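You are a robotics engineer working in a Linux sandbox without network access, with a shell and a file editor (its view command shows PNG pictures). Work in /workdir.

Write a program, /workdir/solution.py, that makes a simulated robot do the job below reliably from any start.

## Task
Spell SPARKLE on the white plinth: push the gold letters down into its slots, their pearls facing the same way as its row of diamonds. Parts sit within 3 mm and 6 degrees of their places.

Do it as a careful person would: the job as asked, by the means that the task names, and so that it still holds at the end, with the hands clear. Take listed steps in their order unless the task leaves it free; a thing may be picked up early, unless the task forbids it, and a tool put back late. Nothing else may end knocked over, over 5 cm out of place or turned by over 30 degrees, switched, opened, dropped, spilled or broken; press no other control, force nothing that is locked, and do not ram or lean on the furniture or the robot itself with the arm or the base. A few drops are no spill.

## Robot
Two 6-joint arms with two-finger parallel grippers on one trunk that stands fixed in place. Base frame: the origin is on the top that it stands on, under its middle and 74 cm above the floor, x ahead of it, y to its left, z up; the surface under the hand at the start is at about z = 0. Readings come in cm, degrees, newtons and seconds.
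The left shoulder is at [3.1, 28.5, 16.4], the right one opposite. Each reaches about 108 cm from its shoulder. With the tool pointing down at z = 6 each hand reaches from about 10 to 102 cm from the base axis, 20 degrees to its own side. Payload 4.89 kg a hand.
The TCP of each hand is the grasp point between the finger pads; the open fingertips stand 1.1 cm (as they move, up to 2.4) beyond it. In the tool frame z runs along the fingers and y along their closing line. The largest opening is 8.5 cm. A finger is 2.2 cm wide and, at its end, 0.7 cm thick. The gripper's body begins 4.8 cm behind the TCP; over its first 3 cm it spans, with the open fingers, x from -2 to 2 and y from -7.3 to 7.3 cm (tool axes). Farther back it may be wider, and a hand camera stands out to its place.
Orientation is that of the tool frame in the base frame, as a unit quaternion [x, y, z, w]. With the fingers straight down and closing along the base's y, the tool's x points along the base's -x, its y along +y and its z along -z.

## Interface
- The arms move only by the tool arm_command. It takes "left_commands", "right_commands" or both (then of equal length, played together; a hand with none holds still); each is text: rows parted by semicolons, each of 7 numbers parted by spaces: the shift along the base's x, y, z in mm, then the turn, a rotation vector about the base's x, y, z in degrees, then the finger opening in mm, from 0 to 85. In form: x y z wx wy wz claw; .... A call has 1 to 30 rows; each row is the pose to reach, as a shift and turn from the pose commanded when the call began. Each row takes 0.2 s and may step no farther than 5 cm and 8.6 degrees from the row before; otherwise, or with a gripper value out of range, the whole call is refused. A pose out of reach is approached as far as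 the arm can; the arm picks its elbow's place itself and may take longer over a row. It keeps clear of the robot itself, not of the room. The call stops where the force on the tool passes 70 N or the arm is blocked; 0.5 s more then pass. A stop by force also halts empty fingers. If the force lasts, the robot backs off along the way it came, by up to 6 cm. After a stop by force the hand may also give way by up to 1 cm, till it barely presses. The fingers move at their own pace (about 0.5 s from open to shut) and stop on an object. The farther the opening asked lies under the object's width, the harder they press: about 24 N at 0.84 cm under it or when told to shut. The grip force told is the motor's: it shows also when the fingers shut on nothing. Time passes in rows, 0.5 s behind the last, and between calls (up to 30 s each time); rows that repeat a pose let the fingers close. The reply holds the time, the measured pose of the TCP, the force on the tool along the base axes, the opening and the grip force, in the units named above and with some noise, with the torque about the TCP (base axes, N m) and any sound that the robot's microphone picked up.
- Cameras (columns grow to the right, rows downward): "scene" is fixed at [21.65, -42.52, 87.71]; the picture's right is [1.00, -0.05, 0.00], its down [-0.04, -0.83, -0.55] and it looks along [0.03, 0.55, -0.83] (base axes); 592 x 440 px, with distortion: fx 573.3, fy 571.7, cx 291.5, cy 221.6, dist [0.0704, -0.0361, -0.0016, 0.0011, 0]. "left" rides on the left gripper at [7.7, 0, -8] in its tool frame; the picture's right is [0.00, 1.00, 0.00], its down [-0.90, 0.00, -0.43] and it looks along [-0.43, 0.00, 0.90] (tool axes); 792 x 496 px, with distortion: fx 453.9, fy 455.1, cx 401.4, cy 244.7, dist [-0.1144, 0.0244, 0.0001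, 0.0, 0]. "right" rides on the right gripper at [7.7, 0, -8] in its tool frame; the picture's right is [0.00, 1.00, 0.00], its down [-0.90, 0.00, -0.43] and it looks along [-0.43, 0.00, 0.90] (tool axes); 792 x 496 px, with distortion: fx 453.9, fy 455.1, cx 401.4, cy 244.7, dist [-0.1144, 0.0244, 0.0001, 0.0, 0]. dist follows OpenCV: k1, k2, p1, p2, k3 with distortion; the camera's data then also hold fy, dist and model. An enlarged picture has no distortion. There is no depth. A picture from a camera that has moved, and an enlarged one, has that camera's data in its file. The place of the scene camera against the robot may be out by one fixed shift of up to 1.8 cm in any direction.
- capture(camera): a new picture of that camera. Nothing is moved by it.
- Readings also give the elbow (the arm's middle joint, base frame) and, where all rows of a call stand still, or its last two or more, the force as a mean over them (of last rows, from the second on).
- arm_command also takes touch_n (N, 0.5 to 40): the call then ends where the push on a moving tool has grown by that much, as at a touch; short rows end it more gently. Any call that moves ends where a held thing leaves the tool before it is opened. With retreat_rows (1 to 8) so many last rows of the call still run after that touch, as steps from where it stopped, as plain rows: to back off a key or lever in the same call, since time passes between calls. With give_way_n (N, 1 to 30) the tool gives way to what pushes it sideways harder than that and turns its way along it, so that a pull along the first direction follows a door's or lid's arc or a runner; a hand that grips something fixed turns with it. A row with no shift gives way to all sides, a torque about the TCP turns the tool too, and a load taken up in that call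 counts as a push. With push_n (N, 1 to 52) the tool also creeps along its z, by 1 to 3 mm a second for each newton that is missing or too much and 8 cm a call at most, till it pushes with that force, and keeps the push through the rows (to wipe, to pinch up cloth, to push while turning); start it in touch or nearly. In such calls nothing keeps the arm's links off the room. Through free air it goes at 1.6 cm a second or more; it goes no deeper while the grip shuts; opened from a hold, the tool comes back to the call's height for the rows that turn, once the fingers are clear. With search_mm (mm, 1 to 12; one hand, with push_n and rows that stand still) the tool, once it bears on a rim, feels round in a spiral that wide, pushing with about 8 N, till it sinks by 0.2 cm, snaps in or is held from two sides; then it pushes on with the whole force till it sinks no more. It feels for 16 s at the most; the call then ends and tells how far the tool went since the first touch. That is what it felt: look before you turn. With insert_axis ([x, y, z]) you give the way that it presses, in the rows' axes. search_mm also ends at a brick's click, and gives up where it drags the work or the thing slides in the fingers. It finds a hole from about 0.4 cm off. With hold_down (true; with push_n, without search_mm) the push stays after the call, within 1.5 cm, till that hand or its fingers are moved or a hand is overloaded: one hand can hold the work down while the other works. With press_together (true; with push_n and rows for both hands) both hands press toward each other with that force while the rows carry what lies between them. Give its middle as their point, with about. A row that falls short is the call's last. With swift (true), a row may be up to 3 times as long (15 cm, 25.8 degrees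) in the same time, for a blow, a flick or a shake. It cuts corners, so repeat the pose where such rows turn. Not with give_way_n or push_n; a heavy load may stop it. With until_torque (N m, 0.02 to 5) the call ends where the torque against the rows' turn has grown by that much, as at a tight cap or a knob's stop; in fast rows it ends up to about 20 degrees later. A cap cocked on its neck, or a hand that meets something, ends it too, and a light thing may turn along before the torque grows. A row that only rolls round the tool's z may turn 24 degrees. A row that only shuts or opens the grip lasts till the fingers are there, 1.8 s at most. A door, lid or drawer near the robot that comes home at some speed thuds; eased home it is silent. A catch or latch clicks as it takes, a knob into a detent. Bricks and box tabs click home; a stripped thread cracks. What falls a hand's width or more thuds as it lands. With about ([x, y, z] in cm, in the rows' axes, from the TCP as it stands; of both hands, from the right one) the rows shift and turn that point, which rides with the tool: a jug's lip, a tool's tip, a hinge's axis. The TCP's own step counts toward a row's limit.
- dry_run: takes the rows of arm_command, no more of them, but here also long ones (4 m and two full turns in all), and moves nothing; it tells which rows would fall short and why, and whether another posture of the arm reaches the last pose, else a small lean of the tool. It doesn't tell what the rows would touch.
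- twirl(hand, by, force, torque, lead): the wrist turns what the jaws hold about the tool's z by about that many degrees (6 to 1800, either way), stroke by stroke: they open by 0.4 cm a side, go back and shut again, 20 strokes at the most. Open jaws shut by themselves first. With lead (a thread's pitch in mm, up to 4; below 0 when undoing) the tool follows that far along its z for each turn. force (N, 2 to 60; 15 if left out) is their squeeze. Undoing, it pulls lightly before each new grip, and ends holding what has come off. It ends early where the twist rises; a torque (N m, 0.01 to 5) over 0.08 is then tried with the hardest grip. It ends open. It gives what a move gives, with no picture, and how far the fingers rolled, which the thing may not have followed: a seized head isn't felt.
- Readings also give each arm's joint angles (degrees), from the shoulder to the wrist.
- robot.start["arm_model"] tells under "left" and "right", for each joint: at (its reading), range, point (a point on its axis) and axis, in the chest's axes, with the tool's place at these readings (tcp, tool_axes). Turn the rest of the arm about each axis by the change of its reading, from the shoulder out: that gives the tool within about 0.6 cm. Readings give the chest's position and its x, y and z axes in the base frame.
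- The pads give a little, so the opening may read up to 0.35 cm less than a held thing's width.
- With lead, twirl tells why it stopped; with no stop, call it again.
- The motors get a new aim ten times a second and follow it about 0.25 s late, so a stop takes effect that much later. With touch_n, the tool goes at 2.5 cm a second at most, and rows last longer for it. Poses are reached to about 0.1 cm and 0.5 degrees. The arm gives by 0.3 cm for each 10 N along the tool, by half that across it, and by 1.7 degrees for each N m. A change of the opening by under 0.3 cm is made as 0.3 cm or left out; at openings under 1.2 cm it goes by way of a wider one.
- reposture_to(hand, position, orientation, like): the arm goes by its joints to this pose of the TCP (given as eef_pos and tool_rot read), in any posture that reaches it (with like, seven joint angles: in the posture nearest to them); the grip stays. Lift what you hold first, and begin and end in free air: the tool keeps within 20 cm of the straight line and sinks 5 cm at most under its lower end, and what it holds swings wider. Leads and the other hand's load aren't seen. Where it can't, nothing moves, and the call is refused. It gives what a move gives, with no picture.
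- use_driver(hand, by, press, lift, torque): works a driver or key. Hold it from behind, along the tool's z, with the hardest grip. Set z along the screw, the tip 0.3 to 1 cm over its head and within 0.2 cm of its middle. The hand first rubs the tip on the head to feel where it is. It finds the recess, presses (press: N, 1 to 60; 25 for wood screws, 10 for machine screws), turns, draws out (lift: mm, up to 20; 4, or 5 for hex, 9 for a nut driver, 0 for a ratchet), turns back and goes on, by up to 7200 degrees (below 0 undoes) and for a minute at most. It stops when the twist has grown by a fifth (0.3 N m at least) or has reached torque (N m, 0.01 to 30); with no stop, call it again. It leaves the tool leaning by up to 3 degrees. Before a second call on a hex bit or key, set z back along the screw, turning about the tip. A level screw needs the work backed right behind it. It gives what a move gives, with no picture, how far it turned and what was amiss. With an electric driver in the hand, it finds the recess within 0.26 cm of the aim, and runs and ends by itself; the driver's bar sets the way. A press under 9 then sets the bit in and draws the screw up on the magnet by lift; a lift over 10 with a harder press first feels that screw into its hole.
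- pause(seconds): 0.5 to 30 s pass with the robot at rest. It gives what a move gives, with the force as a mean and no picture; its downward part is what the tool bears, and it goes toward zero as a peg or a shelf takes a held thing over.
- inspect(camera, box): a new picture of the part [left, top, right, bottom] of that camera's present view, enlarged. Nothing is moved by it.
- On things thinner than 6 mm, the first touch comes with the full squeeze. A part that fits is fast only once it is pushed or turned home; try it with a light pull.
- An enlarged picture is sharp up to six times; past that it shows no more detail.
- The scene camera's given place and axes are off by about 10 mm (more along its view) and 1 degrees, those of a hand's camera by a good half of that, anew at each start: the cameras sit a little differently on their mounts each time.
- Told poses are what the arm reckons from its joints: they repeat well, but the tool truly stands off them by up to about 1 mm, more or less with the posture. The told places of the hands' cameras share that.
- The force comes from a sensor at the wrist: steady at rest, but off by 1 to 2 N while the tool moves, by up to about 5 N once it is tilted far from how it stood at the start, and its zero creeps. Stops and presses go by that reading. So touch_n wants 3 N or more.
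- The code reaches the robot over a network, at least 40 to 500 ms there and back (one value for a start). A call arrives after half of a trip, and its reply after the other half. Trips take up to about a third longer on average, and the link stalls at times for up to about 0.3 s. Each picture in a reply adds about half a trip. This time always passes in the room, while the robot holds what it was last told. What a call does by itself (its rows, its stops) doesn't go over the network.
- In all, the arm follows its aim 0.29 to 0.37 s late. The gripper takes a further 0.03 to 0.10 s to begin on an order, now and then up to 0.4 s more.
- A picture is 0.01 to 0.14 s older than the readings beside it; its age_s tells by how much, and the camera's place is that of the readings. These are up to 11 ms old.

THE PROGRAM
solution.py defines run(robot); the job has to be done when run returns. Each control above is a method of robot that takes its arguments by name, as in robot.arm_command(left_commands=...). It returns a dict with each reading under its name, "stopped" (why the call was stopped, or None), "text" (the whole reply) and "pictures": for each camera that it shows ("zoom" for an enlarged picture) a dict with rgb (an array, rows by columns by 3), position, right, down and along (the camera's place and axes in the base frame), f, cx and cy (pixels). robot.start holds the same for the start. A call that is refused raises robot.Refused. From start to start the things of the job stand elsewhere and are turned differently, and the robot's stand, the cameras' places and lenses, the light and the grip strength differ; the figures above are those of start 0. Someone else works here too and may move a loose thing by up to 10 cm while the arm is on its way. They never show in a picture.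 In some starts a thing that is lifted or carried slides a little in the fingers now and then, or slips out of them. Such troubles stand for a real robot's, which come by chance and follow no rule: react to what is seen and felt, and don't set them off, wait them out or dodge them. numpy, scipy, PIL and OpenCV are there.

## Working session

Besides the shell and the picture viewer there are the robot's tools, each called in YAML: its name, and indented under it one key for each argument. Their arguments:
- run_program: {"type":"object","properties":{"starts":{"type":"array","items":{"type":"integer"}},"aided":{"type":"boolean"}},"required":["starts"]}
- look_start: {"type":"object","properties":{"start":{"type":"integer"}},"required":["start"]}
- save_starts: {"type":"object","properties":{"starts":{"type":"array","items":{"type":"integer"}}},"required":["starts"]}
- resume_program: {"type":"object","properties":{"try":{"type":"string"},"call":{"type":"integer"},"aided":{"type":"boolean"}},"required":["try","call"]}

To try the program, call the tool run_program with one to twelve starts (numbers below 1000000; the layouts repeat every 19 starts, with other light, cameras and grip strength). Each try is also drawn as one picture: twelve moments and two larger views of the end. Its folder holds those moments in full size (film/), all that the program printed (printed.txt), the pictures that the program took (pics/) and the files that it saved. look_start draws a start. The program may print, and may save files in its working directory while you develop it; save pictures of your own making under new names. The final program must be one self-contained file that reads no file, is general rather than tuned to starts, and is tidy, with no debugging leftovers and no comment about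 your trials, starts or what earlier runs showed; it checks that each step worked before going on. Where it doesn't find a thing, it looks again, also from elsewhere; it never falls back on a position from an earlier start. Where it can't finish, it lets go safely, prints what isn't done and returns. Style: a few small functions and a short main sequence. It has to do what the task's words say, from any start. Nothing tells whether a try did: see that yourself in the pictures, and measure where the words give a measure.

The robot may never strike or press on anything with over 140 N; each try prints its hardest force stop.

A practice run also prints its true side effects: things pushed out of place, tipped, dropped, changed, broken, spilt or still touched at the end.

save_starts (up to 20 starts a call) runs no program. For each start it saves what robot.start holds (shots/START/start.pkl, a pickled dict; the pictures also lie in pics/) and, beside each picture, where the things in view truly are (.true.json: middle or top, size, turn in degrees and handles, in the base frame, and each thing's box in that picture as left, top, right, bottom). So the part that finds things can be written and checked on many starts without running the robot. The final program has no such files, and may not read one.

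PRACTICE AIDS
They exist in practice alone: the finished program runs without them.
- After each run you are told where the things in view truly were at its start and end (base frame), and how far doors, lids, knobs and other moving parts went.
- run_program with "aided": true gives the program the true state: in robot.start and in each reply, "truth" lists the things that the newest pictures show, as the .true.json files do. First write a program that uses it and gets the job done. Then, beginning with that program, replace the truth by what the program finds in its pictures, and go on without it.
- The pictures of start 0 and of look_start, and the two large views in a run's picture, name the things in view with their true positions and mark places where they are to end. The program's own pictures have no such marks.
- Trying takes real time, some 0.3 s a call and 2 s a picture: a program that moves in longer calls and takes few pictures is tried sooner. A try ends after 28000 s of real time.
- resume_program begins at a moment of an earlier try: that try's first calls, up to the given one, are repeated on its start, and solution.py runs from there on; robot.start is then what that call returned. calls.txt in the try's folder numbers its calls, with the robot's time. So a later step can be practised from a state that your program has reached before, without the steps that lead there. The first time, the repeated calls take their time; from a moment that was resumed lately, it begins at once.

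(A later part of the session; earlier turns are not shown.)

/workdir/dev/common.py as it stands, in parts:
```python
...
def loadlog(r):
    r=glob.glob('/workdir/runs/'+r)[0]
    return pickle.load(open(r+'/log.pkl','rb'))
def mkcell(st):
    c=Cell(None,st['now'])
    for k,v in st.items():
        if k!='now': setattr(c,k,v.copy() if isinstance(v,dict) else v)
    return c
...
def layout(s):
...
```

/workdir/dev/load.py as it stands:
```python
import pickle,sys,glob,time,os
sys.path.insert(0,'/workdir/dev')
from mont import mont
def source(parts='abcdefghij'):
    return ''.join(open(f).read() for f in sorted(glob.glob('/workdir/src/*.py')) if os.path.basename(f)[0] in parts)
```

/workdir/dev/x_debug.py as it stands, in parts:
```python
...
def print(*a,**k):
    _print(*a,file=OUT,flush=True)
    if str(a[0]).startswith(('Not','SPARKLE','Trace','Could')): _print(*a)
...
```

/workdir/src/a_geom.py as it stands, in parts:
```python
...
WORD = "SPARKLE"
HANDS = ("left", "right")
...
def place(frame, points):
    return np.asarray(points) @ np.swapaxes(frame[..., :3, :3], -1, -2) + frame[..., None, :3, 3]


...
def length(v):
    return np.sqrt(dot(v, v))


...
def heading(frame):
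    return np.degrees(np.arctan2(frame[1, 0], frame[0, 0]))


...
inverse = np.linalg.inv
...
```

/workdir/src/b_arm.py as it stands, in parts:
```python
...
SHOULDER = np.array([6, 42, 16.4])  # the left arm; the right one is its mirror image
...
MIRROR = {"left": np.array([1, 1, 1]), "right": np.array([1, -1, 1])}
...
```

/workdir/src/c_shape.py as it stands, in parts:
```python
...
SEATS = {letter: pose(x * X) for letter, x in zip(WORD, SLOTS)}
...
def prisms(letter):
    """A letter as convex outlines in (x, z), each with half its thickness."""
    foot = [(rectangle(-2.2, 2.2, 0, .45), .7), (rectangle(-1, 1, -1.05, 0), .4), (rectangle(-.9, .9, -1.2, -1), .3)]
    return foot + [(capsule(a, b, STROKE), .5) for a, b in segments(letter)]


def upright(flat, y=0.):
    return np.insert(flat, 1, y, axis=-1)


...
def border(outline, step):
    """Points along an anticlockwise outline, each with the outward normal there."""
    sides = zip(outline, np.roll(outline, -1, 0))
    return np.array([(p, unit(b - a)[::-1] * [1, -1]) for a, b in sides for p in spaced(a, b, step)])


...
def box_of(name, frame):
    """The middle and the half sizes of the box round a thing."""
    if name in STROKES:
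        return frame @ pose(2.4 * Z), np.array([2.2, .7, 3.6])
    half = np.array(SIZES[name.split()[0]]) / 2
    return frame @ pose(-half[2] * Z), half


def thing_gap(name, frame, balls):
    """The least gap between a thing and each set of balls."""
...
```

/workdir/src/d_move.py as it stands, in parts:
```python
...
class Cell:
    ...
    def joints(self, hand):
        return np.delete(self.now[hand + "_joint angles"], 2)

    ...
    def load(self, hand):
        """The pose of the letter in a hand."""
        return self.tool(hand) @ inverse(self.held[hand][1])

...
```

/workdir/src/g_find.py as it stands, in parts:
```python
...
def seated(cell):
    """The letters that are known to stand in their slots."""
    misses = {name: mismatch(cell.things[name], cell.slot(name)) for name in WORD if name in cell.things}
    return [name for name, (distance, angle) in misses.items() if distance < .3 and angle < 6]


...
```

```bash
cd /workdir; cat src/j_do.py; cat dev/common.py; cat dev/x_debug.py; cat dev/build.sh dev/sum.sh
```

```text
# ---------------------------------------------------------------- the steps

IN_HAND = (1, .3, 1, 3, 10, 3)


def measure_hold(cell, hand, views):
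    """Note how a letter lies in the fingers; it may have slid or turned between them."""
    (letter, grip), tool, best = cell.held[hand], cell.tool(hand), Fit(None, 0, -1)
    for drop, angle in product((0, 1), (0, -12, 12, -25, 25, -45, 45)):
        start = pose(-drop * Z) @ tool @ pose(1.5 * Z, turn(angle * Y)) @ pose(-1.5 * Z) @ inverse(grip)
        found = fit(views, letter, start, (.8, .5, .3, .15, .1, .1), IN_HAND, boxes_but(cell.things), tool[:3, :3])
        if found.matched * found.share > 1.3 * best.matched * best.share - 1e-9 and found.matched > best.matched:
            best = found
        if best.share > .75:
            break
    if best.share < .45:
        raise Trouble(f"{letter} is not seen in the {hand} hand")
    cell.held[hand] = letter, inverse(best.frame) @ tool


def close_on(cell, hand, letter, width):
    set_claw(cell, hand, 0)
    if abs(cell.opening(hand) - width) > .45:
        cell.unsure = True
        raise Trouble(f"the {hand} hand did not get a proper grip on {letter}")


def pick(cell, letter, hand, grip, width):
    frame, cell.claw[hand] = cell.things[letter], min(width + PLAY, 8.5)
    tool, gripper = frame @ grip, gripper_balls(cell, hand)
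    travel(cell, hand, raised(backed(tool), gripper), then=[tool, lifted(frame, tool, gripper)])
    feel(cell, hand, backed(tool))
    view = take_view(cell, hand, frame[:3, 3])
    seen, share, _ = fit([view], letter, frame, (.5, .3, .15, .1), (.3, .3, 1e-4, 1e-4, 1e-4, 3), boxes_but(cell.things, letter))
    if share < .4 or mismatch(seen, frame)[0] > .5:
        cell.unsure = True
        del cell.things[letter]
        raise Trouble(f"{letter} is not where it was")
    del cell.things[letter]
    slide(cell, hand, backed(seen @ grip))
    feel(cell, hand, seen @ grip)
    close_on(cell, hand, letter, width)
    cell.held[hand] = letter, inverse(seen) @ cell.tool(hand)
    feel(cell, hand, pose(2 * Z) @ cell.tool(hand), 15)
    withdraw(cell, hand)
    if not on_faces(grip):
        measure_hold(cell, hand, [take_view(cell, hand, cell.tool(hand)[:3, 3])])


def shove(cell, letter):
    """Push a letter towards the open table, if there is a way to."""
    cost, hand, start, end = min((plan_shove(cell, hand, letter) for hand in HANDS), key=lambda plan: plan[0])
    if cost < np.inf:
        cell.claw[hand] = PLAY
        travel(cell, hand, raised(start, gripper_balls(cell, hand)), then=[start, end])
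        del cell.things[letter]
        feel(cell, hand, start)
        feel(cell, hand, end)
        withdraw(cell, hand)


def fetch(cell):
    """Pick up the first letter that is easy to get, or else the least hard one."""
    plans = {}
    for letter in WORD:
        if letter in cell.things and letter not in seated(cell):
            plans[letter] = plan_pick(cell, letter)
            if plans[letter][0] < EASY:
                break
    letter = min(plans, key=lambda letter: plans[letter][0], default=None)
    if letter and plans[letter][0] < np.inf:
        return pick(cell, letter, *plans[letter][1:])
    cell.unsure = True
    if letter:
        shove(cell, cell.dice.choice(list(plans)))
    raise Trouble("no letter lay within the fingers' reach")


def hand_over(cell, giver):
    taker, (letter, hold) = OTHER[giver], cell.held[giver]
    grip, width, frame = plan_handover(cell, giver)
    travel(cell, giver, frame @ hold)
    cell.claw[taker] = width + PLAY
    travel(cell, taker, backed(frame @ grip), shoo=False)
    measure_hold(cell, giver, [take_view(cell, hand, frame[:3, 3]) for hand in HANDS])
    distance, angle = mismatch(cell.load(giver), frame)
    if distance > .6 or angle > 7:
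        raise Trouble(f"{letter} has shifted in the {giver} hand")
    frame = cell.load(giver)
    slide(cell, taker, backed(frame @ grip))
    feel(cell, taker, frame @ grip)
    close_on(cell, taker, letter, width)
    cell.held = {taker: (letter, inverse(frame) @ cell.tool(taker))}
    withdraw(cell, giver)


def sight_slot(cell, hand, watchers):
    """Measure the plinth and the held letter in the same pictures, so that the arms' errors drop out."""
    letter, frame = cell.held[hand][0], cell.load(hand)
    views = [take_view(cell, camera, frame[:3, 3]) for camera in (*watchers, hand)]
    boxes = boxes_but(cell.things, "plinth") + [box_of(letter, frame)]
    plinth = fit_plinth(cell, views[0], cell.things["plinth"])
    if plinth is None:
        cell.unsure = True
        raise Trouble("the plinth is not where it was")
    move_plinth(cell, plinth)
    for view in views[1:]:
        seen = fit([view], "plinth", plinth, (.3, .15, .1), (.1, .1, 1e-4, 1e-4, 1e-4, .3), boxes)[0]
        view.camera = plinth @ inverse(seen) @ view.camera
    measure_hold(cell, hand, views)


def over_slot(cell, hand, height):
    letter, grip = cell.held[hand]
    return pose(height * Z) @ cell.slot(letter) @ grip


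def insertable(cell, hand):
    letter, grip = cell.held[hand]
    return np.isfinite(insert_costs(cell, hand, letter, grip[None], np.array([cell.opening(hand)]))[0])


def insert(cell, hand):
    letter = cell.held[hand][0]
    slot = cell.slot(letter)
    travel(cell, hand, raised(over_slot(cell, hand, 0), gripper_balls(cell, hand)), then=[over_slot(cell, hand, 0)])
    sides = [towards(side * slot[:3, 1] + .7 * Z) for side in (-1, 1)]
    view = look(cell, [OTHER[hand]], slot[:3, 3] + 5 * Z, 28, lambda ways: np.minimum(sides[0](ways), sides[1](ways)), shoo=False)
    watchers = [view.hand] if view else []
    sight_slot(cell, hand, watchers)
    if not insertable(cell, hand):
        raise Trouble(f"{letter} has turned in the {hand} hand")
    slide(cell, hand, raised(over_slot(cell, hand, 0), gripper_balls(cell, hand)))
    feel(cell, hand, over_slot(cell, hand, 2.2))
    for attempt in range(4):
        sight_slot(cell, hand, watchers)
        aside = pose(cell.dice.normal(size=3) * (X + Y) * .1 * (attempt > 1))
        slide(cell, hand, aside @ over_slot(cell, hand, 1.8), .5)
        slide(cell, hand, aside @ over_slot(cell, hand, -.6), .15, touch_n=8)
        sight_slot(cell, hand, watchers)
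        distance, angle = mismatch(cell.load(hand), cell.slot(letter))
        if distance < .25 and angle < 4:
            cell.things[letter], cell.held = cell.slot(letter), {}
            return withdraw(cell, hand)
        slide(cell, hand, pose((2.2 - cell.load(hand)[2, 3] + slot[2, 3]) * Z) @ cell.tool(hand), .5)
    raise Trouble(f"{letter} does not go into its slot")


def put_down(cell, hand):
    """Lower the held letter onto a free part of the table and let go."""
    spots = cell.dice.uniform((35, -10, 3), (55, 45, 3), (200, 3))
    spot = spots[np.minimum(things_gap(cell.things, np.insert(spots, 3, 0, axis=1)[:, None]), 12).argmax()]
    tool = pose(spot, np.diag([-1, 1, -1]))
    travel(cell, hand, raised(tool, gripper_balls(cell, hand)))
    slide(cell, hand, pose(-2 * Z) @ tool, .3, touch_n=4)
    cell.held, cell.unsure = {}, True
    withdraw(cell, hand)


def check_word(cell):
    """Look at the plinth from both sides; True if every letter stands in its slot."""
    plinth = cell.things["plinth"]
    views = [look(cell, HANDS, plinth[:3, 3] + 2 * Z, 38, towards(side * plinth[:3, 1] + Z)) for side in (-1, 1)]
    views = list(filter(None, views))
    for view in views:
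        seen = fit_plinth(cell, view, plinth)
        if seen is None:
            cell.unsure = True
            raise Trouble("the plinth is not where it was")
        view.camera = plinth @ inverse(seen) @ view.camera
    for letter in WORD:
        frame, share, _ = fit(views, letter, cell.slot(letter), (.3, .15, .1), IN_HAND, boxes_but(cell.things, letter), plinth[:3, :3])
        cell.things[letter] = frame
        if share < .5 or letter not in seated(cell):
            del cell.things[letter]
            cell.unsure = True
    return not cell.unsure


def clear_hands(cell):
    """Take each hand out of the clutter and away from the other one."""
    for hand in cell.free_hands() + list(cell.held):
        gripper, other = (moved_balls(cell.tool(h), gripper_balls(cell, h)) for h in (hand, OTHER[hand]))
        if room_gap(gripper, CLUTTER) < 0 or ball_gap(gripper, other) < 1:
            withdraw(cell, hand)


def advance(cell, stuck):
    """Take the next step; True once the word stands complete."""
    clear_hands(cell)
    holder = next(iter(cell.held), None)
    if holder and stuck:
        put_down(cell, holder)
    elif cell.unsure:
        survey(cell)
    elif holder:
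        (insert if insertable(cell, holder) else hand_over)(cell, holder)
    elif len(seated(cell)) < len(WORD):
        fetch(cell)
    else:
        return check_word(cell)
    return False


def leave(cell):
    clear_hands(cell)
    for hand in list(cell.held):
        put_down(cell, hand)
    for hand in 2 * HANDS:
        with suppress(NoWay):
            follow(cell, hand, find_route(cell, hand, HOME[hand]))


def run(robot):
    cell, done, steps_in_hand = Cell(robot, robot.start), False, 0
    while not done and cell.setbacks < 20:
        try:
            done = advance(cell, stuck=steps_in_hand > 7)
        except (Trouble, robot.Refused) as trouble:
            print("Setback:", trouble)
            cell.setbacks += 1
        steps_in_hand = steps_in_hand + 1 if cell.held else 0
    try:
        leave(cell)
    except (Trouble, robot.Refused) as trouble:
        print("Could not park the arms:", trouble)
    print(f"{WORD} stands complete." if done else f"Not done: {[letter for letter in WORD if letter not in seated(cell)]}")
from load import *
exec(source('abcdefghijk'))
def loadrun(d):
    L=pickle.load(open(d+'/log.pkl','rb')); out=[]; M=pickle.load(open(d+'/mount.pkl','rb'))
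    for tag,v,tr in L:
        v=View(**v,distance=0); v.distance={'survey':48,'cal':30,'side':24,'sidez':24}.get(tag[0],22); v.camera=v.told@M[v.hand]
        if tag[0] in('near','zoom'): v.distance=length(v.eye-tr[tag[1]]['centre'])
        out.append((tag,v,tr))
    return out
def truth_blocks(tr):
    return {n:pose(np.array(t['centre'])+t['size'][2]/2*Z,turn(t['yaw']*Z)) for n,t in tr.items() if len(n)>1}
def overlay(view,letter,frame,r=5.5,out=300):
    c=view.pixels(box_of(letter,frame)[0][:3,3]); s=out/(2*r*view.scale(frame[:3,3]))
    M=np.array([[s,0,out/2-s*c[0]],[0,s,out/2-s*c[1]]]); im=cv2.warpAffine(view.rgb[:,:,::-1],M,(out,out),flags=cv2.INTER_CUBIC)
    p,g,m,t=find_edges(view,letter,frame,.1)
    for (u,v),tt,mm in zip(view.pixels(p)@M[:,:2].T+M[:,2],t,m): cv2.circle(im,(int(u),int(v)),1,(0,255,0) if tt>.5 and abs(mm)<1.5 else (255,0,255),-1)
    return im
def mkview(d):
    d=dict(d); rgb=cv2.imdecode(d.pop('png'),1); return View(rgb=rgb,**d)
def loadlog(r):
    r=glob.glob('/workdir/runs/'+r)[0]
    return pickle.load(open(r+'/log.pkl','rb'))
def mkcell(st):
    c=Cell(None,st['now'])
    for k,v in st.items():
        if k!='now': setattr(c,k,v.copy() if isinstance(v,dict) else v)
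    return c
def mosaic(views,z=0,x=(-20,85),y=(-70,110),g=.2):
    G=np.stack(np.meshgrid(np.arange(x[1],x[0],-g),np.arange(y[1],y[0],-g),[z],indexing='ij'),-1)[:,:,0]
    S=[]
    for v in views:
        p=v.pixels(G); im=sample(v.smooth,p); im[sample(v.free,p)<.99]=np.nan; S.append(im)
    import warnings; warnings.simplefilter('ignore')
    im=np.nan_to_num(np.nanmedian(S,0)).astype(np.uint8)[:,:,::-1].copy()
    for yy in range(-60,111,10):
        u=int((y[1]-yy)/g); cv2.line(im,(u,0),(u,8),(0,255,255),1); cv2.putText(im,str(yy),(u-10,20),0,.35,(0,255,255))
    for xx in range(-10,81,10):
        u=int((x[1]-xx)/g); cv2.line(im,(0,u),(8,u),(0,255,255),1); cv2.putText(im,str(xx),(10,u+4),0,.35,(0,255,255))
    return im
import json
def layout(s):
    T={}
    for f in glob.glob(f'/workdir/shots/{s}/pics/*.true.json')+glob.glob(f'/workdir/shots/{s+19}/pics/*.true.json'):
        for t in json.load(open(f))['things']:
            T[t['name'][5].upper() if t['name'].startswith('gold') else 'plinth' if 'plinth' in t['name'] else 'stand %d'%(t['centre'][1]>15)]=t
    th=truth_blocks(T)
    for n,t in T.items():
        if len(n)>1: continue
        R=turn(t['yaw']*Z); c=np.array(t['centre'])
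        if t['tilt']<5: pass
        elif c[2]<.65: R=R@turn(-92*X); c[2]=.62
        elif c[2]<.75: R=R@turn(90*X)
        else: continue
        th[n]=pose(c,R)@pose(-2.4*Z)
    return th
def why(cell,letter):
  frame=cell.things[letter]; grips,widths,c=grips_of(letter)
  for hand in HANDS:
    tools=frame@grips; wide,shut=hands_at(np.eye(4),widths+PLAY),hands_at(np.eye(4),widths)
    ok=(tools[:,2,2]<-.3)&(room_gap(moved_balls(tools,shut),0)>.12); n0=ok.sum()
    ok&=things_gap(cell.things,moved_balls(tools,wide))>.1; n1=ok.sum()
    j=joints_for(hand,tools); ok&=np.isfinite(j[:,0]); print(letter,hand,'table',n0,'things',n1,'ik',ok.sum())
    R=[]
    for k in np.flatnonzero(ok):
        foot,upper,fore,end=arm_balls(hand,j[k]); g=moved_balls(tools[k],wide[k]); front,links=np.vstack([end,g]),np.vstack([upper,fore,end])
        o=arm_balls(OTHER[hand],HOME[hand])[0]
        gaps=[room_gap(links,8)-.5,ball_gap(np.vstack([links,g]),POST)-1,ball_gap(np.vstack([links,g]),o[:4])-1,ball_gap(g,foot)-2,ball_gap(end,foot)-2,ball_gap(front,upper)-2,ball_gap(g[-5:],fore[3:])-1]
        R.append((min(gaps),np.round(gaps,1),j[k].round(),tools[k,:3,2].round(2),widths[k].round(1),c[k].round(2),np.isfinite(joints_for(hand,np.array([backed(tools[k]),raised(backed(tools[k]),wide[k]),lifted(frame,tools[k],shut[k])]))[:,0])))
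    for r in sorted(R,key=lambda r:-r[0])[:6]: print('   ',*r[1:])
def edges_pic(view,name,frame,reach=.3,boxes=(),zoom=1):
    im=cv2.resize(view.rgb[:,:,::-1],None,fx=zoom,fy=zoom,interpolation=cv2.INTER_CUBIC).copy()
    p,g,m,t=find_edges(view,name,frame,reach,boxes)
    for (u,v),tt,mm in zip((view.pixels(p)+.5)*zoom,t,m): cv2.circle(im,(int(u),int(v)),2,(0,255,0) if tt>.5 and abs(mm)<1.5 else (255,0,255),-1)
    return im
def grid(ims,cols,path='/workdir/v/m.png'):
    h=max(i.shape[0] for i in ims); w=max(i.shape[1] for i in ims)
    ims=[np.pad(i,((0,h-i.shape[0]),(0,w-i.shape[1]),(0,0))) for i in ims]; ims+=[ims[0]*0]*(-len(ims)%cols)
    cv2.imwrite(path,np.vstack([np.hstack(ims[k:k+cols]) for k in range(0,len(ims),cols)]))
def views_of(L,calls): return [(mkview(e[3]),mkcell(e[4]),e[5]) for e in L if e[0]=='view' and e[1] in calls]
def crop_pic(view,name,frame,boxes=(),r=6,out=380):
    c=view.pixels(box_of(name,frame)[0][:3,3]); s=min(out/(2*r*view.scale(box_of(name,frame)[0][:3,3])),5)
    M=np.array([[s,0,out/2-s*c[0]],[0,s,out/2-s*c[1]]]); im=cv2.warpAffine(view.rgb[:,:,::-1],M,(out,out),flags=cv2.INTER_CUBIC)
    p,g,m,t=find_edges(view,name,frame,.1,boxes)
    for (u,v),tt,mm,gg in zip(view.pixels(p)@M[:,:2].T+M[:,2],t,m,g): cv2.circle(im,(int(u),int(v)),1,(0,255,0) if tt>.5 and abs(mm)<.7+.05*length(gg) else (255,0,255) if tt<=.5 else (0,0,255),-1)
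    return im
def gaps_of(hand,joints,gripper,floor=CLUTTER,others=None):
    foot,upper,fore,end=arm_balls(hand,joints); g=moved_balls(skeleton(hand,joints)[-1],gripper); front,links=np.concatenate([end,g],-2),np.concatenate([upper,fore,end],-2)
    o=arm_balls(OTHER[hand],HOME[hand])[0]; al=np.concatenate([links,g],-2)
    d=dict(room=room_gap(g,floor),links=room_gap(links,8)-.5,post=ball_gap(al,POST)-1,ofoot=ball_gap(al,o[:4])-1,own=ball_gap(front,np.concatenate([foot,upper],-2))-2,fore=ball_gap(g[...,-5:,:],fore[...,3:,:])-1)
    if others is not None: d['others']=ball_gap(al,others)-1
    return {k:np.round(v,1).tolist() for k,v in d.items()}
def states(L,name): return [(e[1],mkcell(e[3]),e[4]) for e in L if e[0]=='state' and e[2]==name]
def held_pose(c,h): return c.load(h)
def fake():
    def play(cell,hand,poses,**k):
        p=poses[-1]; j=joints_for(hand,p); cell.now=dict(cell.now)
        cell.now[hand+'_eef_pos']=p[:3,3]; cell.now[hand+'_tool_rot']=Rotation.from_matrix(p[:3,:3]).as_quat(); cell.now[hand+'_joint angles']=np.insert(j,2,0); cell.now['stopped']=None
        return True
    globals()['play']=play; globals()['take_view']=lambda cell,hand,target:(hand,(cell.tool(hand)@CAMERA)[:3,3]-target)


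# ================================================================ DEBUG
import pickle,time,traceback
LOG=[];TRUTH={};CALLS=[0];DEPTH=[0];STACK=[]
def _short(t): return t['name'][5].upper() if t['name'].startswith('gold') else ('plinth' if 'plinth' in t['name'] else 'stand %d'%(t['centre'][1]>15))
class Spy:
    def __init__(s,r): s.r=r; s.start=r.start; s.t=0
    def __getattr__(s,n):
        def f(**k):
            CALLS[0]+=1
            try: out=getattr(s.r,n)(**k)
            except s.r.Refused as e: say('REFUSED',e,k); raise
            s.t=out.get('t',s.t)
            if n=='arm_command':
                s.last=out
                if out['stopped']: say('STOP',out['stopped'],[np.round(out[h+'_contact_force'],1).tolist() for h in HANDS])
            for t in out.get('truth',[]): TRUTH[_short(t)]=t
            return out
        return f if n!='Refused' else s.r.Refused
OUT=open('trace.txt','w')
_print=print
def print(*a,**k):
    _print(*a,file=OUT,flush=True)
    if str(a[0]).startswith(('Not','SPARKLE','Trace','Could')): _print(*a)
def say(*a): print('%4d %6.1f'%(CALLS[0],ROBOT.t),' '*DEPTH[0],*a,flush=True)
def show(v):
    if isinstance(v,np.ndarray) and v.shape==(4,4): return 'P(%s r%s)'%(np.round(v[:3,3],2).tolist(),np.round(Rotation.from_matrix(v[:3,:3]).as_rotvec(degrees=True),1).tolist())
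    if isinstance(v,np.ndarray): return str(np.round(v,2).tolist()) if v.size<8 else 'arr'
    if isinstance(v,(float,np.floating)): return '%.2f'%v
    if isinstance(v,(tuple,list)): return '('+' '.join(show(x) for x in v)+')' if len(v)<8 and not any(isinstance(x,View) for x in v) else '[%d]'%len(v)
    if isinstance(v,(Cell,View,dict)) or callable(v): return '.'
    return str(v)
def state(c): return dict(now={k:v for k,v in c.now.items() if k not in('pictures','truth')},claw=dict(c.claw),things=dict(c.things),held=dict(c.held),mount=dict(c.mount),front_known=c.front_known,unsure=c.unsure,setbacks=c.setbacks)
def trace(name,enter=True,after=None):
    f=globals()[name]
    def g(*a,**k):
        if enter: say('>',name,*[show(x) for x in a if not isinstance(x,Cell)])
        if enter and a and isinstance(a[0],Cell): LOG.append(('state',CALLS[0],name,state(a[0]),[x for x in a[1:] if isinstance(x,(str,float,np.ndarray))]))
        DEPTH[0]+=1; STACK.append(name); t0=time.process_time()
        try: out=f(*a,**k)
        finally: DEPTH[0]-=1; STACK.pop()
        if after: after(a,out,time.process_time()-t0)
        return out
    globals()[name]=g
def res(name): return lambda a,out,dt: say('=',name,show(out),'cpu %.1f'%dt)
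def versus(name,frame):
    c=box_of(name,frame)[0]; out='%s at %s yaw %.1f tilt %.0f'%(name,np.round(c[:3,3],2).tolist(),heading(frame),np.degrees(np.arccos(np.clip(frame[2,2],-1,1))))
    t=TRUTH.get(name)
    return out+(' | true %s %s %s'%(t['centre'],t['yaw'],t['tilt']) if t else '')
def _view(a,v,dt):
    d={k:getattr(v,k) for k in ('hand','lens','bend','told','camera','robot','distance')}; d['png']=cv2.imencode('.png',v.rgb)[1]
    LOG.append(('view',CALLS[0],tuple(STACK),d,state(a[0]),dict(TRUTH)))
def _things(a,o,dt):
    for n,f in a[0].things.items(): say('  ',versus(n,f))
def _held(a,o,dt): say('  held',versus(a[0].held[a[1]][0],a[0].load(a[1])),'grip',show(a[0].held[a[1]][1]),'open',a[0].opening(a[1]))
def _fit(a,o,dt):
    if STACK[-1:] and STACK[-1] in('pick','measure_hold','sight_slot','check_word','find_stands','fit_plinth'): say('  fit',a[1],'share %.2f moved %.2f %.1f'%(o[1],*mismatch(o[0],a[2])))
def _play(a,o,dt):
    if not o and not a[0].now['stopped']: say('SHORT',show(a[2][-1]),a[0].now['text'])
def _run(robot,_run=run):
    global ROBOT
    ROBOT=Spy(robot)
    for n in ('shove','pick','hand_over','insert','put_down','fetch','calibrate','find_front','relocate_plinth','check_word','leave','sight_slot','find_stands'): trace(n)
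    trace('survey',after=_things); trace('examine',after=res('examine')); trace('take_view',False,_view); trace('measure_hold',after=_held)
    trace('fit',False,_fit); trace('play',False,_play); trace('fit_plinth',False)
    trace('close_on',False,lambda a,o,dt:say('  closed',a[0].opening(a[1]),'want',show(a[3])))
    trace('solve_mount',False,lambda a,o,dt:say('  mount',show(o)))
    trace('plan_pick',False,lambda a,o,dt:say('  plan',a[1],show(o),'cpu %.1f'%dt))
    for n in ('recognise','diamond_evidence','plan_handover')+EXTRA: trace(n,False,res(n))
    try: _run(ROBOT)
    except Exception: print(traceback.format_exc())
    say('END cpu %.0f'%time.process_time())
    pickle.dump(LOG,open('log.pkl','wb'))
EXTRA=()
run=_run
#!/bin/bash
cd /workdir
if [ "$1" = final ]; then cat src/*.py > solution.py; else cat src/*.py dev/x_debug.py > solution.py; fi
python3 -c "import solution" && wc -l solution.py
#!/bin/bash
cd /workdir
for d in runs/$1*; do echo == $d; grep -E "Setback|Not done|complete|END|Traceback|Error|SHORT|REFUSED|put_down|Could" $d/trace.txt | cut -c1-170 | uniq -c; done
```

```bash
cd /workdir/dev; cat > t_tight.py <<'EOF'
from common import *
PANS=np.arange(-120,121,2.)
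def housing(hand,pans):
    aside=np.c_[np.sin(np.radians(pans)),np.cos(np.radians(pans)),0*pans]
    return np.c_[(SHOULDER-13.8*aside)*MIRROR[hand],9+0*pans][:,None]
for s in range(19):
    th=layout(s)
    if 'plinth' not in th: print(s,'no plinth'); continue
    p=th['plinth']; out=[]
    for hand in HANDS:
        for l in WORD:
            g=thing_gap(l,p@SEATS[l],housing(hand,PANS))
            if g.min()<1: out.append('%s %s %.1f %s'%(hand[0],l,g.min(),(PANS[g<0][[0,-1]] if (g<0).any() else PANS[g.argmin()])))
    print(s,np.round(p[:2,3],1),round(heading(p)),out)
    if any(s==k for k in (9,15,17,16,18,3)): print('     ',{n:np.round(box_of(n,f)[0][:3,3],0).astype(int).tolist() for n,f in th.items()})
EOF
python3 t_tight.py; ls /workdir/runs | tail -20
```

```text
0 [23.1 14.7] -168 []
1 [27.7 14.6] 31 []
2 [33.8 22. ] -23 []
3 [27.  11.7] -140 []
      {'plinth': [27, 12, 1], 'stand 0': [27, -18, 1], 'S': [44, -14, 1], 'P': [22, -4, 1], 'A': [36, 30, 1], 'R': [34, -30, 1], 'K': [33, 47, 4], 'L': [22, -15, 4], 'E': [32, 40, 4]}
4 [31.2 17.5] -158 []
5 [23.1 22.5] -171 []
6 [34.4 18.8] 132 []
7 [28.4 18. ] -110 []
8 [24.9 15.2] -137 []
9 [29.6 24. ] -33 ['l S -1.3 [-68. -28.]', 'l P 0.5 -54.0']
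      {'plinth': [30, 24, 1], 'stand 0': [32, -8, 1], 'stand 1': [32, 51, 1], 'S': [46, -9, 1], 'P': [29, -22, 1], 'A': [27, 54, 4], 'R': [20, -4, 1], 'L': [28, -5, 4], 'E': [36, 48, 4], 'T': [27, 47, 4]}
10 [26.9 16.9] 78 []
11 [25.5 22.8] 40 []
12 [27.4 16.3] -35 ['l S 0.6 -32.0']
13 [29.2 13.7] 23 []
14 [25.6 21.1] -126 []
15 [20.4 27.9] -9 ['l S -1.2 [-14.  20.]', 'l P -1.4 [-38.   2.]', 'l A -1.1 [-54. -24.]', 'l R 0.4 -48.0']
      {'plinth': [20, 28, 1], 'stand 1': [27, 52, 1], 'stand 0': [27, -8, 1], 'S': [32, -10, 4], 'P': [22, 4, 1], 'A': [18, 38, 1], 'R': [32, -3, 4], 'K': [36, 65, 1], 'L': [22, -5, 4], 'T': [22, 47, 4]}
16 [35.   6.5] 161 []
      {'plinth': [35, 6, 1], 'stand 0': [31, -16, 1], 'S': [45, -11, 1], 'A': [47, 40, 1], 'R': [36, -12, 4], 'K': [36, 46, 4], 'L': [27, -13, 4], 'E': [36, 39, 4]}
17 [27.6 25.4] -17 ['l S -1.3 [-52. -12.]', 'l P -0.7 [-54. -32.]']
      {'plinth': [28, 25, 1], 'stand 0': [27, -8, 1], 'S': [36, -16, 4], 'P': [22, -12, 4], 'A': [23, 55, 4], 'R': [32, -3, 4], 'K': [32, 55, 4], 'E': [31, 48, 4], 'L': [14, -10, 1]}
18 [24.5 17.3] -84 ['l S 0.4 -58.0']
      {'plinth': [24, 17, 1], 'stand 0': [32, -12, 1], 'S': [47, -11, 1], 'P': [28, -17, 4], 'A': [28, 49, 4], 'R': [36, -8, 4], 'K': [26, 58, 1], 'L': [19, -19, 1], 'E': [36, 44, 4]}
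010_start7
011_start1
011_start12
011_start14
011_start2
012_start1
013_start1
014_start1
015_start10
015_start11
015_start13
015_start15
015_start16
015_start17
015_start18
015_start3
015_start5
015_start6
015_start8
015_start9
```

```bash
cd /workdir/dev; cat > t_tight2.py <<'EOF'
from common import *
for s in (9,15,17,12,2):
    r='015_start%d'%s if s not in (12,2) else '011_start%d'%s
    L=loadlog(r); seen=set()
    for e in L:
        st=e[3] if e[0]=='state' else e[4]
        c=mkcell(st)
        if 'plinth' not in c.things: continue
        j=c.joints('left'); pan=np.radians(j[0]); ball=np.r_[SHOULDER-13.8*np.array([np.sin(pan),np.cos(pan),0]),0][None]
        S=seated(c)
        if not S: continue
        g={l:thing_gap(l,c.things[l],ball) for l in S}; l=min(g,key=g.get)
        b=length(np.maximum(np.abs(place(inverse(box_of(l,c.things[l])[0]),ball[:,:3]))-[2.2,.7,3.6],0))[0]
        key=(round(j[0]),round(j[1]),l,bool(c.now['stopped']))
        if g[l]<10 and key not in seen: seen.add(key); print(s,e[1],j[:3].round(),l,'gap %.2f box %.2f'%(g[l],b),(c.now['stopped'] or '')[:70])
EOF
python3 t_tight2.py; grep -m3 STOP /workdir/runs/015_start9/trace.txt; grep -m3 STOP /workdir/runs/015_start15/trace.txt;  grep -m3 STOP /workdir/runs/015_start17/trace.txt
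```

```text
9 149 [-31. -31. 141.] S gap 8.76 box 8.27 stopped in row 20 (left hand): the arm was blocked (upper arm on somet
9 150 [-32. -31. 142.] S gap 8.73 box 8.26 stopped in row 3 (left hand): the arm was blocked (upper arm on someth
9 154 [-33. -31. 142.] S gap 8.59 box 8.14 stopped in row 3 (left hand): the arm was blocked (upper arm on someth
9 155 [-35. -32. 142.] S gap 8.38 box 7.98 stopped in row 2 (left hand): the arm was blocked (upper arm on someth
9 156 [-36. -32. 142.] S gap 8.33 box 7.94 stopped in row 2 (left hand): the arm was blocked (upper arm on someth
9 158 [-37. -32. 142.] S gap 8.22 box 7.86 stopped in row 3 (left hand): the arm was blocked (upper arm on someth
9 159 [-38. -33. 142.] S gap 8.15 box 7.81 stopped in row 2 (left hand): the arm was blocked (upper arm on someth
9 160 [-39. -33. 142.] S gap 8.08 box 7.76 stopped in row 3 (left hand): the arm was blocked (upper arm on someth
9 161 [-41. -36. 142.] S gap 7.97 box 7.68 stopped in row 6 (left hand): the arm was blocked (upper arm on someth
9 162 [-44. -36. 142.] S gap 7.87 box 7.61 stopped in row 3 (left hand): the arm was blocked (upper arm on someth
9 165 [-64. -40. 146.] S gap 8.35 box 8.16 
9 170 [-64. -42. 143.] S gap 8.32 box 8.13 
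9 246 [-34. -26. 141.] S gap 8.61 box 8.19 stopped in row 19 (left hand): the arm was blocked (upper arm on somet
9 249 [-24. -26. 144.] S gap 9.98 box 9.30 
9 255 [-27. -28. 141.] S gap 9.53 box 8.93 
9 266 [-34. -37. 111.] S gap 8.61 box 8.19 
9 267 [-33. -36. 110.] S gap 8.74 box 8.30 stopped in row 3 (left hand): the arm was blocked (upper arm on someth
9 269 [-33. -36. 110.] S gap 8.75 box 8.31 
9 283 [-26.   2.  85.] S gap 9.74 box 9.11 
9 284 [-34.   3.  84.] S gap 8.61 box 8.19 stopped in row 5 (left hand): the arm was blocked (upper arm on someth
9 286 [-34.   3.  84.] S gap 8.62 box 8.20 
9 303 [-33. -34. 112.] S gap 8.79 box 8.33 
9 306 [-35. -32. 111.] S gap 8.56 box 8.15 
9 317 [-34. -31. 110.] S gap 8.59 box 8.18 stopped in row 4 (left hand): the arm was blocked (upper arm on someth
15 253 [  4. -17. 124.] P gap 9.15 box 8.28 stopped in row 18 (left hand): the arm was blocked (upper arm on somet
15 256 [  4. -16. 124.] P gap 9.08 box 8.25 stopped in row 2 (left hand): the arm was blocked (upper arm on someth
15 262 [  3. -16. 124.] P gap 8.98 box 8.19 stopped in row 2 (left hand): the arm was blocked (upper arm on someth
17 160 [-11. -28. 139.] S gap 8.77 box 7.87 stopped in row 23 (left hand): the arm was blocked (upper arm on somet
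17 162 [-12. -28. 139.] S gap 8.71 box 7.84 stopped in row 2 (left hand): the arm was blocked (upper arm on someth
17 170 [-13. -28. 139.] S gap 8.59 box 7.78 stopped in row 2 (left hand): the arm was blocked (upper arm on someth
17 176 [-14. -28. 139.] S gap 8.48 box 7.75 stopped in row 2 (left hand): the arm was blocked (upper arm on someth
12 301 [-24.  -2. 132.] S gap 9.83 box 8.30 
12 309 [-24.  -2. 132.] S gap 9.83 box 8.31 stopped in row 16 (right hand): the force on the tool changed by as mu
2 321 [-49. -14. 121.] S gap 9.88 box 8.48 
 103  283.4    STOP stopped in row 17 (right hand): the force on the tool changed by as much as was asked; the commanded pose now lies on the row's line, as far along as the tool got [[-2.7, -0.5, -0.5], [-0.7, 0.4, 1.2]]
 142  392.1    STOP stopped in row 17 (right hand): the force on the tool changed by as much as was asked; the commanded pose now lies on the row's line, as far along as the tool got [[-4.2, -0.3, -0.6], [0.0, -0.4, 1.1]]
 149  415.5     STOP stopped in row 20 (left hand): the arm was blocked (upper arm on something outside); the commanded pose is now the measured one [[-0.4, -0.9, 0.1], [-0.1, 0.1, -0.2]]
 103  329.7    STOP stopped in row 12 (right hand): the force on the tool changed by as much as was asked; the commanded pose now lies on the row's line, as far along as the tool got [[0.1, 0.1, 0.5], [0.2, -0.2, 1.4]]
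 157  489.6     STOP stopped in row 6 (left hand): the held thing left the tool; the commanded pose is now the measured one [[0.1, -0.4, 0.2], [0.2, 0.1, 0.8]]
 222  678.6    STOP stopped in row 17 (right hand): the force on the tool changed by as much as was asked; the commanded pose now lies on the row's line, as far along as the tool got [[1.0, -0.5, 0.9], [-0.1, -0.4, 1.8]]
 103  334.8    STOP stopped in row 15 (right hand): the force on the tool changed by as much as was asked; the commanded pose now lies on the row's line, as far along as the tool got [[-1.9, 2.2, 1.2], [2.4, -1.6, 1.9]]
 129  404.7    STOP stopped in row 17 (right hand): the force on the tool changed by as much as was asked; the commanded pose now lies on the row's line, as far along as the tool got [[-1.7, 2.3, 0.8], [-0.8, 1.0, 1.4]]
 154  470.8    STOP stopped in row 17 (right hand): the force on the tool changed by as much as was asked; the commanded pose now lies on the row's line, as far along as the tool got [[-2.1, 2.5, 0.6], [-0.5, 1.2, 0.9]]
```

```bash
cd /workdir/dev; cat > t_tight3.py <<'EOF'
from common import *
def pts(l,f): return place(f,np.vstack([upright(border(o,.1)[:,0],y*h) for o,h in prisms(l) for y in(-1,1)]))
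def cyl(l,f,pan):
    p=pts(l,f)-SHOULDER; a=np.radians(pan); aside=np.array([np.sin(a),np.cos(a),0]); s=-p@aside; r=length(p+s[:,None]*aside)
    k=r.argmin(); return r[k],s[k],p[k]@np.cross(aside,Z)
for s,call in ((9,149),(9,246),(9,284),(9,165),(15,253),(17,160),(12,301),(2,321)):
    r='015_start%d'%s if s not in (12,2) else '011_start%d'%s
    for e in loadlog(r):
        if e[1]==call:
            c=mkcell(e[3] if e[0]=='state' else e[4]); j=c.joints('left')
            print(s,call,j[:2].round(1),{l:np.round(cyl(l,c.things[l],j[0]),2).tolist() for l in seated(c) if l in 'SPAR'}); break
print()
for s in range(19):
    p=layout(s)['plinth']; out={}
    for l in WORD:
        q=pts(l,p@SEATS[l])-SHOULDER; q=q[q[:,2]>-7.9]
        if len(q) and length(q[:,:2]).min()<26: out[l]=round(length(q[:,:2]).min(),1)
    print(s,out)
print()
import glob
for r in sorted(glob.glob('/workdir/runs/01[015]*')):
    try: L=pickle.load(open(r+'/log.pkl','rb'))
    except: continue
    prev=None; best={}
    for e in L:
        c=mkcell(e[3] if e[0]=='state' else e[4]); pan=c.joints('left')[0]
        if prev is not None and 'plinth' in c.things and not c.now['stopped']:
            for l in seated(c):
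                q=pts(l,c.things[l])-SHOULDER; q=q[q[:,2]>-7.9]; k=length(q[:,:2]).argmin(); d=length(q[k,:2]); at=np.degrees(np.arctan2(-q[k,0],-q[k,1]))
                if d<26 and l in pseat and (prev-at)*(pan-at)<0: best[l]=round(d,1)
        prev=pan; pseat=seated(c) if 'plinth' in c.things else []
    print(r[-12:],'swept over',best)
EOF
python3 t_tight3.py
```

```text
9 149 [-31.4 -30.6] {'S': [8.68, 14.39, 4.1], 'P': [9.51, 17.72, 5.65]}
9 246 [-34.2 -26.2] {'S': [8.53, 14.47, 3.78], 'P': [9.21, 17.88, 5.14], 'A': [10.68, 23.54, 7.4], 'R': [11.69, 27.08, 8.82]}
9 284 [-34.2   2.8] {'S': [8.53, 14.47, 3.78], 'P': [9.21, 17.88, 5.14], 'A': [10.68, 23.54, 7.4], 'R': [11.69, 27.08, 8.82]}
9 165 [-63.9 -40.5] {'S': [8.32, 14.57, -3.3], 'P': [8.51, 18.26, -3.79]}
15 253 [  4.4 -16.8] {'P': [8.57, 12.81, 3.81], 'R': [15.68, 13.59, 13.57]}
17 160 [-11.1 -27.9] {'S': [8.47, 13.62, 3.24], 'P': [10.37, 15.54, 6.89], 'R': [17.53, 20.15, 15.66]}
12 301 [-23.8  -2.2] {'S': [7.7, 19.45, 0.94], 'P': [8.15, 22.5, 2.81], 'A': [9.77, 27.69, 6.0], 'R': [11.09, 30.9, 7.98]}
2 321 [-48.8 -13.9] {'S': [7.68, 19.55, -0.79], 'P': [7.63, 24.69, -0.16], 'A': [7.74, 29.19, 1.31], 'R': [8.02, 32.77, 2.48]}

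0 {}
1 {}
2 {'S': np.float64(18.9), 'P': np.float64(22.7)}
3 {}
4 {}
5 {'R': np.float64(25.0), 'K': np.float64(22.6), 'L': np.float64(22.0), 'E': np.float64(21.4)}
6 {'E': np.float64(20.1)}
7 {}
8 {}
9 {'S': np.float64(13.8), 'P': np.float64(17.9), 'A': np.float64(24.1)}
10 {'E': np.float64(25.4)}
11 {}
12 {'S': np.float64(18.3), 'P': np.float64(22.1)}
13 {}
14 {}
15 {'S': np.float64(11.2), 'P': np.float64(12.1), 'A': np.float64(15.6), 'R': np.float64(18.4), 'K': np.float64(22.6)}
16 {}
17 {'S': np.float64(13.2), 'P': np.float64(16.4), 'A': np.float64(21.9), 'R': np.float64(25.4)}
18 {'S': np.float64(18.6), 'P': np.float64(21.2), 'A': np.float64(26.0)}

s/010_start0 swept over {}
s/010_start1 swept over {}
/010_start12 swept over {}
s/010_start2 swept over {}
s/010_start3 swept over {}
s/010_start7 swept over {}
s/011_start1 swept over {}
/011_start12 swept over {'S': np.float64(18.3), 'P': np.float64(22.0)}
/011_start14 swept over {}
s/011_start2 swept over {'S': np.float64(18.6), 'P': np.float64(22.7)}
/015_start10 swept over {}
/015_start11 swept over {}
/015_start13 swept over {}
/015_start15 swept over {}
/015_start17 swept over {}
s/015_start5 swept over {'R': np.float64(24.9), 'K': np.float64(22.6), 'L': np.float64(22.0)}
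s/015_start6 swept over {}
s/015_start8 swept over {}
s/015_start9 swept over {'S': np.float64(14.1), 'P': np.float64(18.2)}
```

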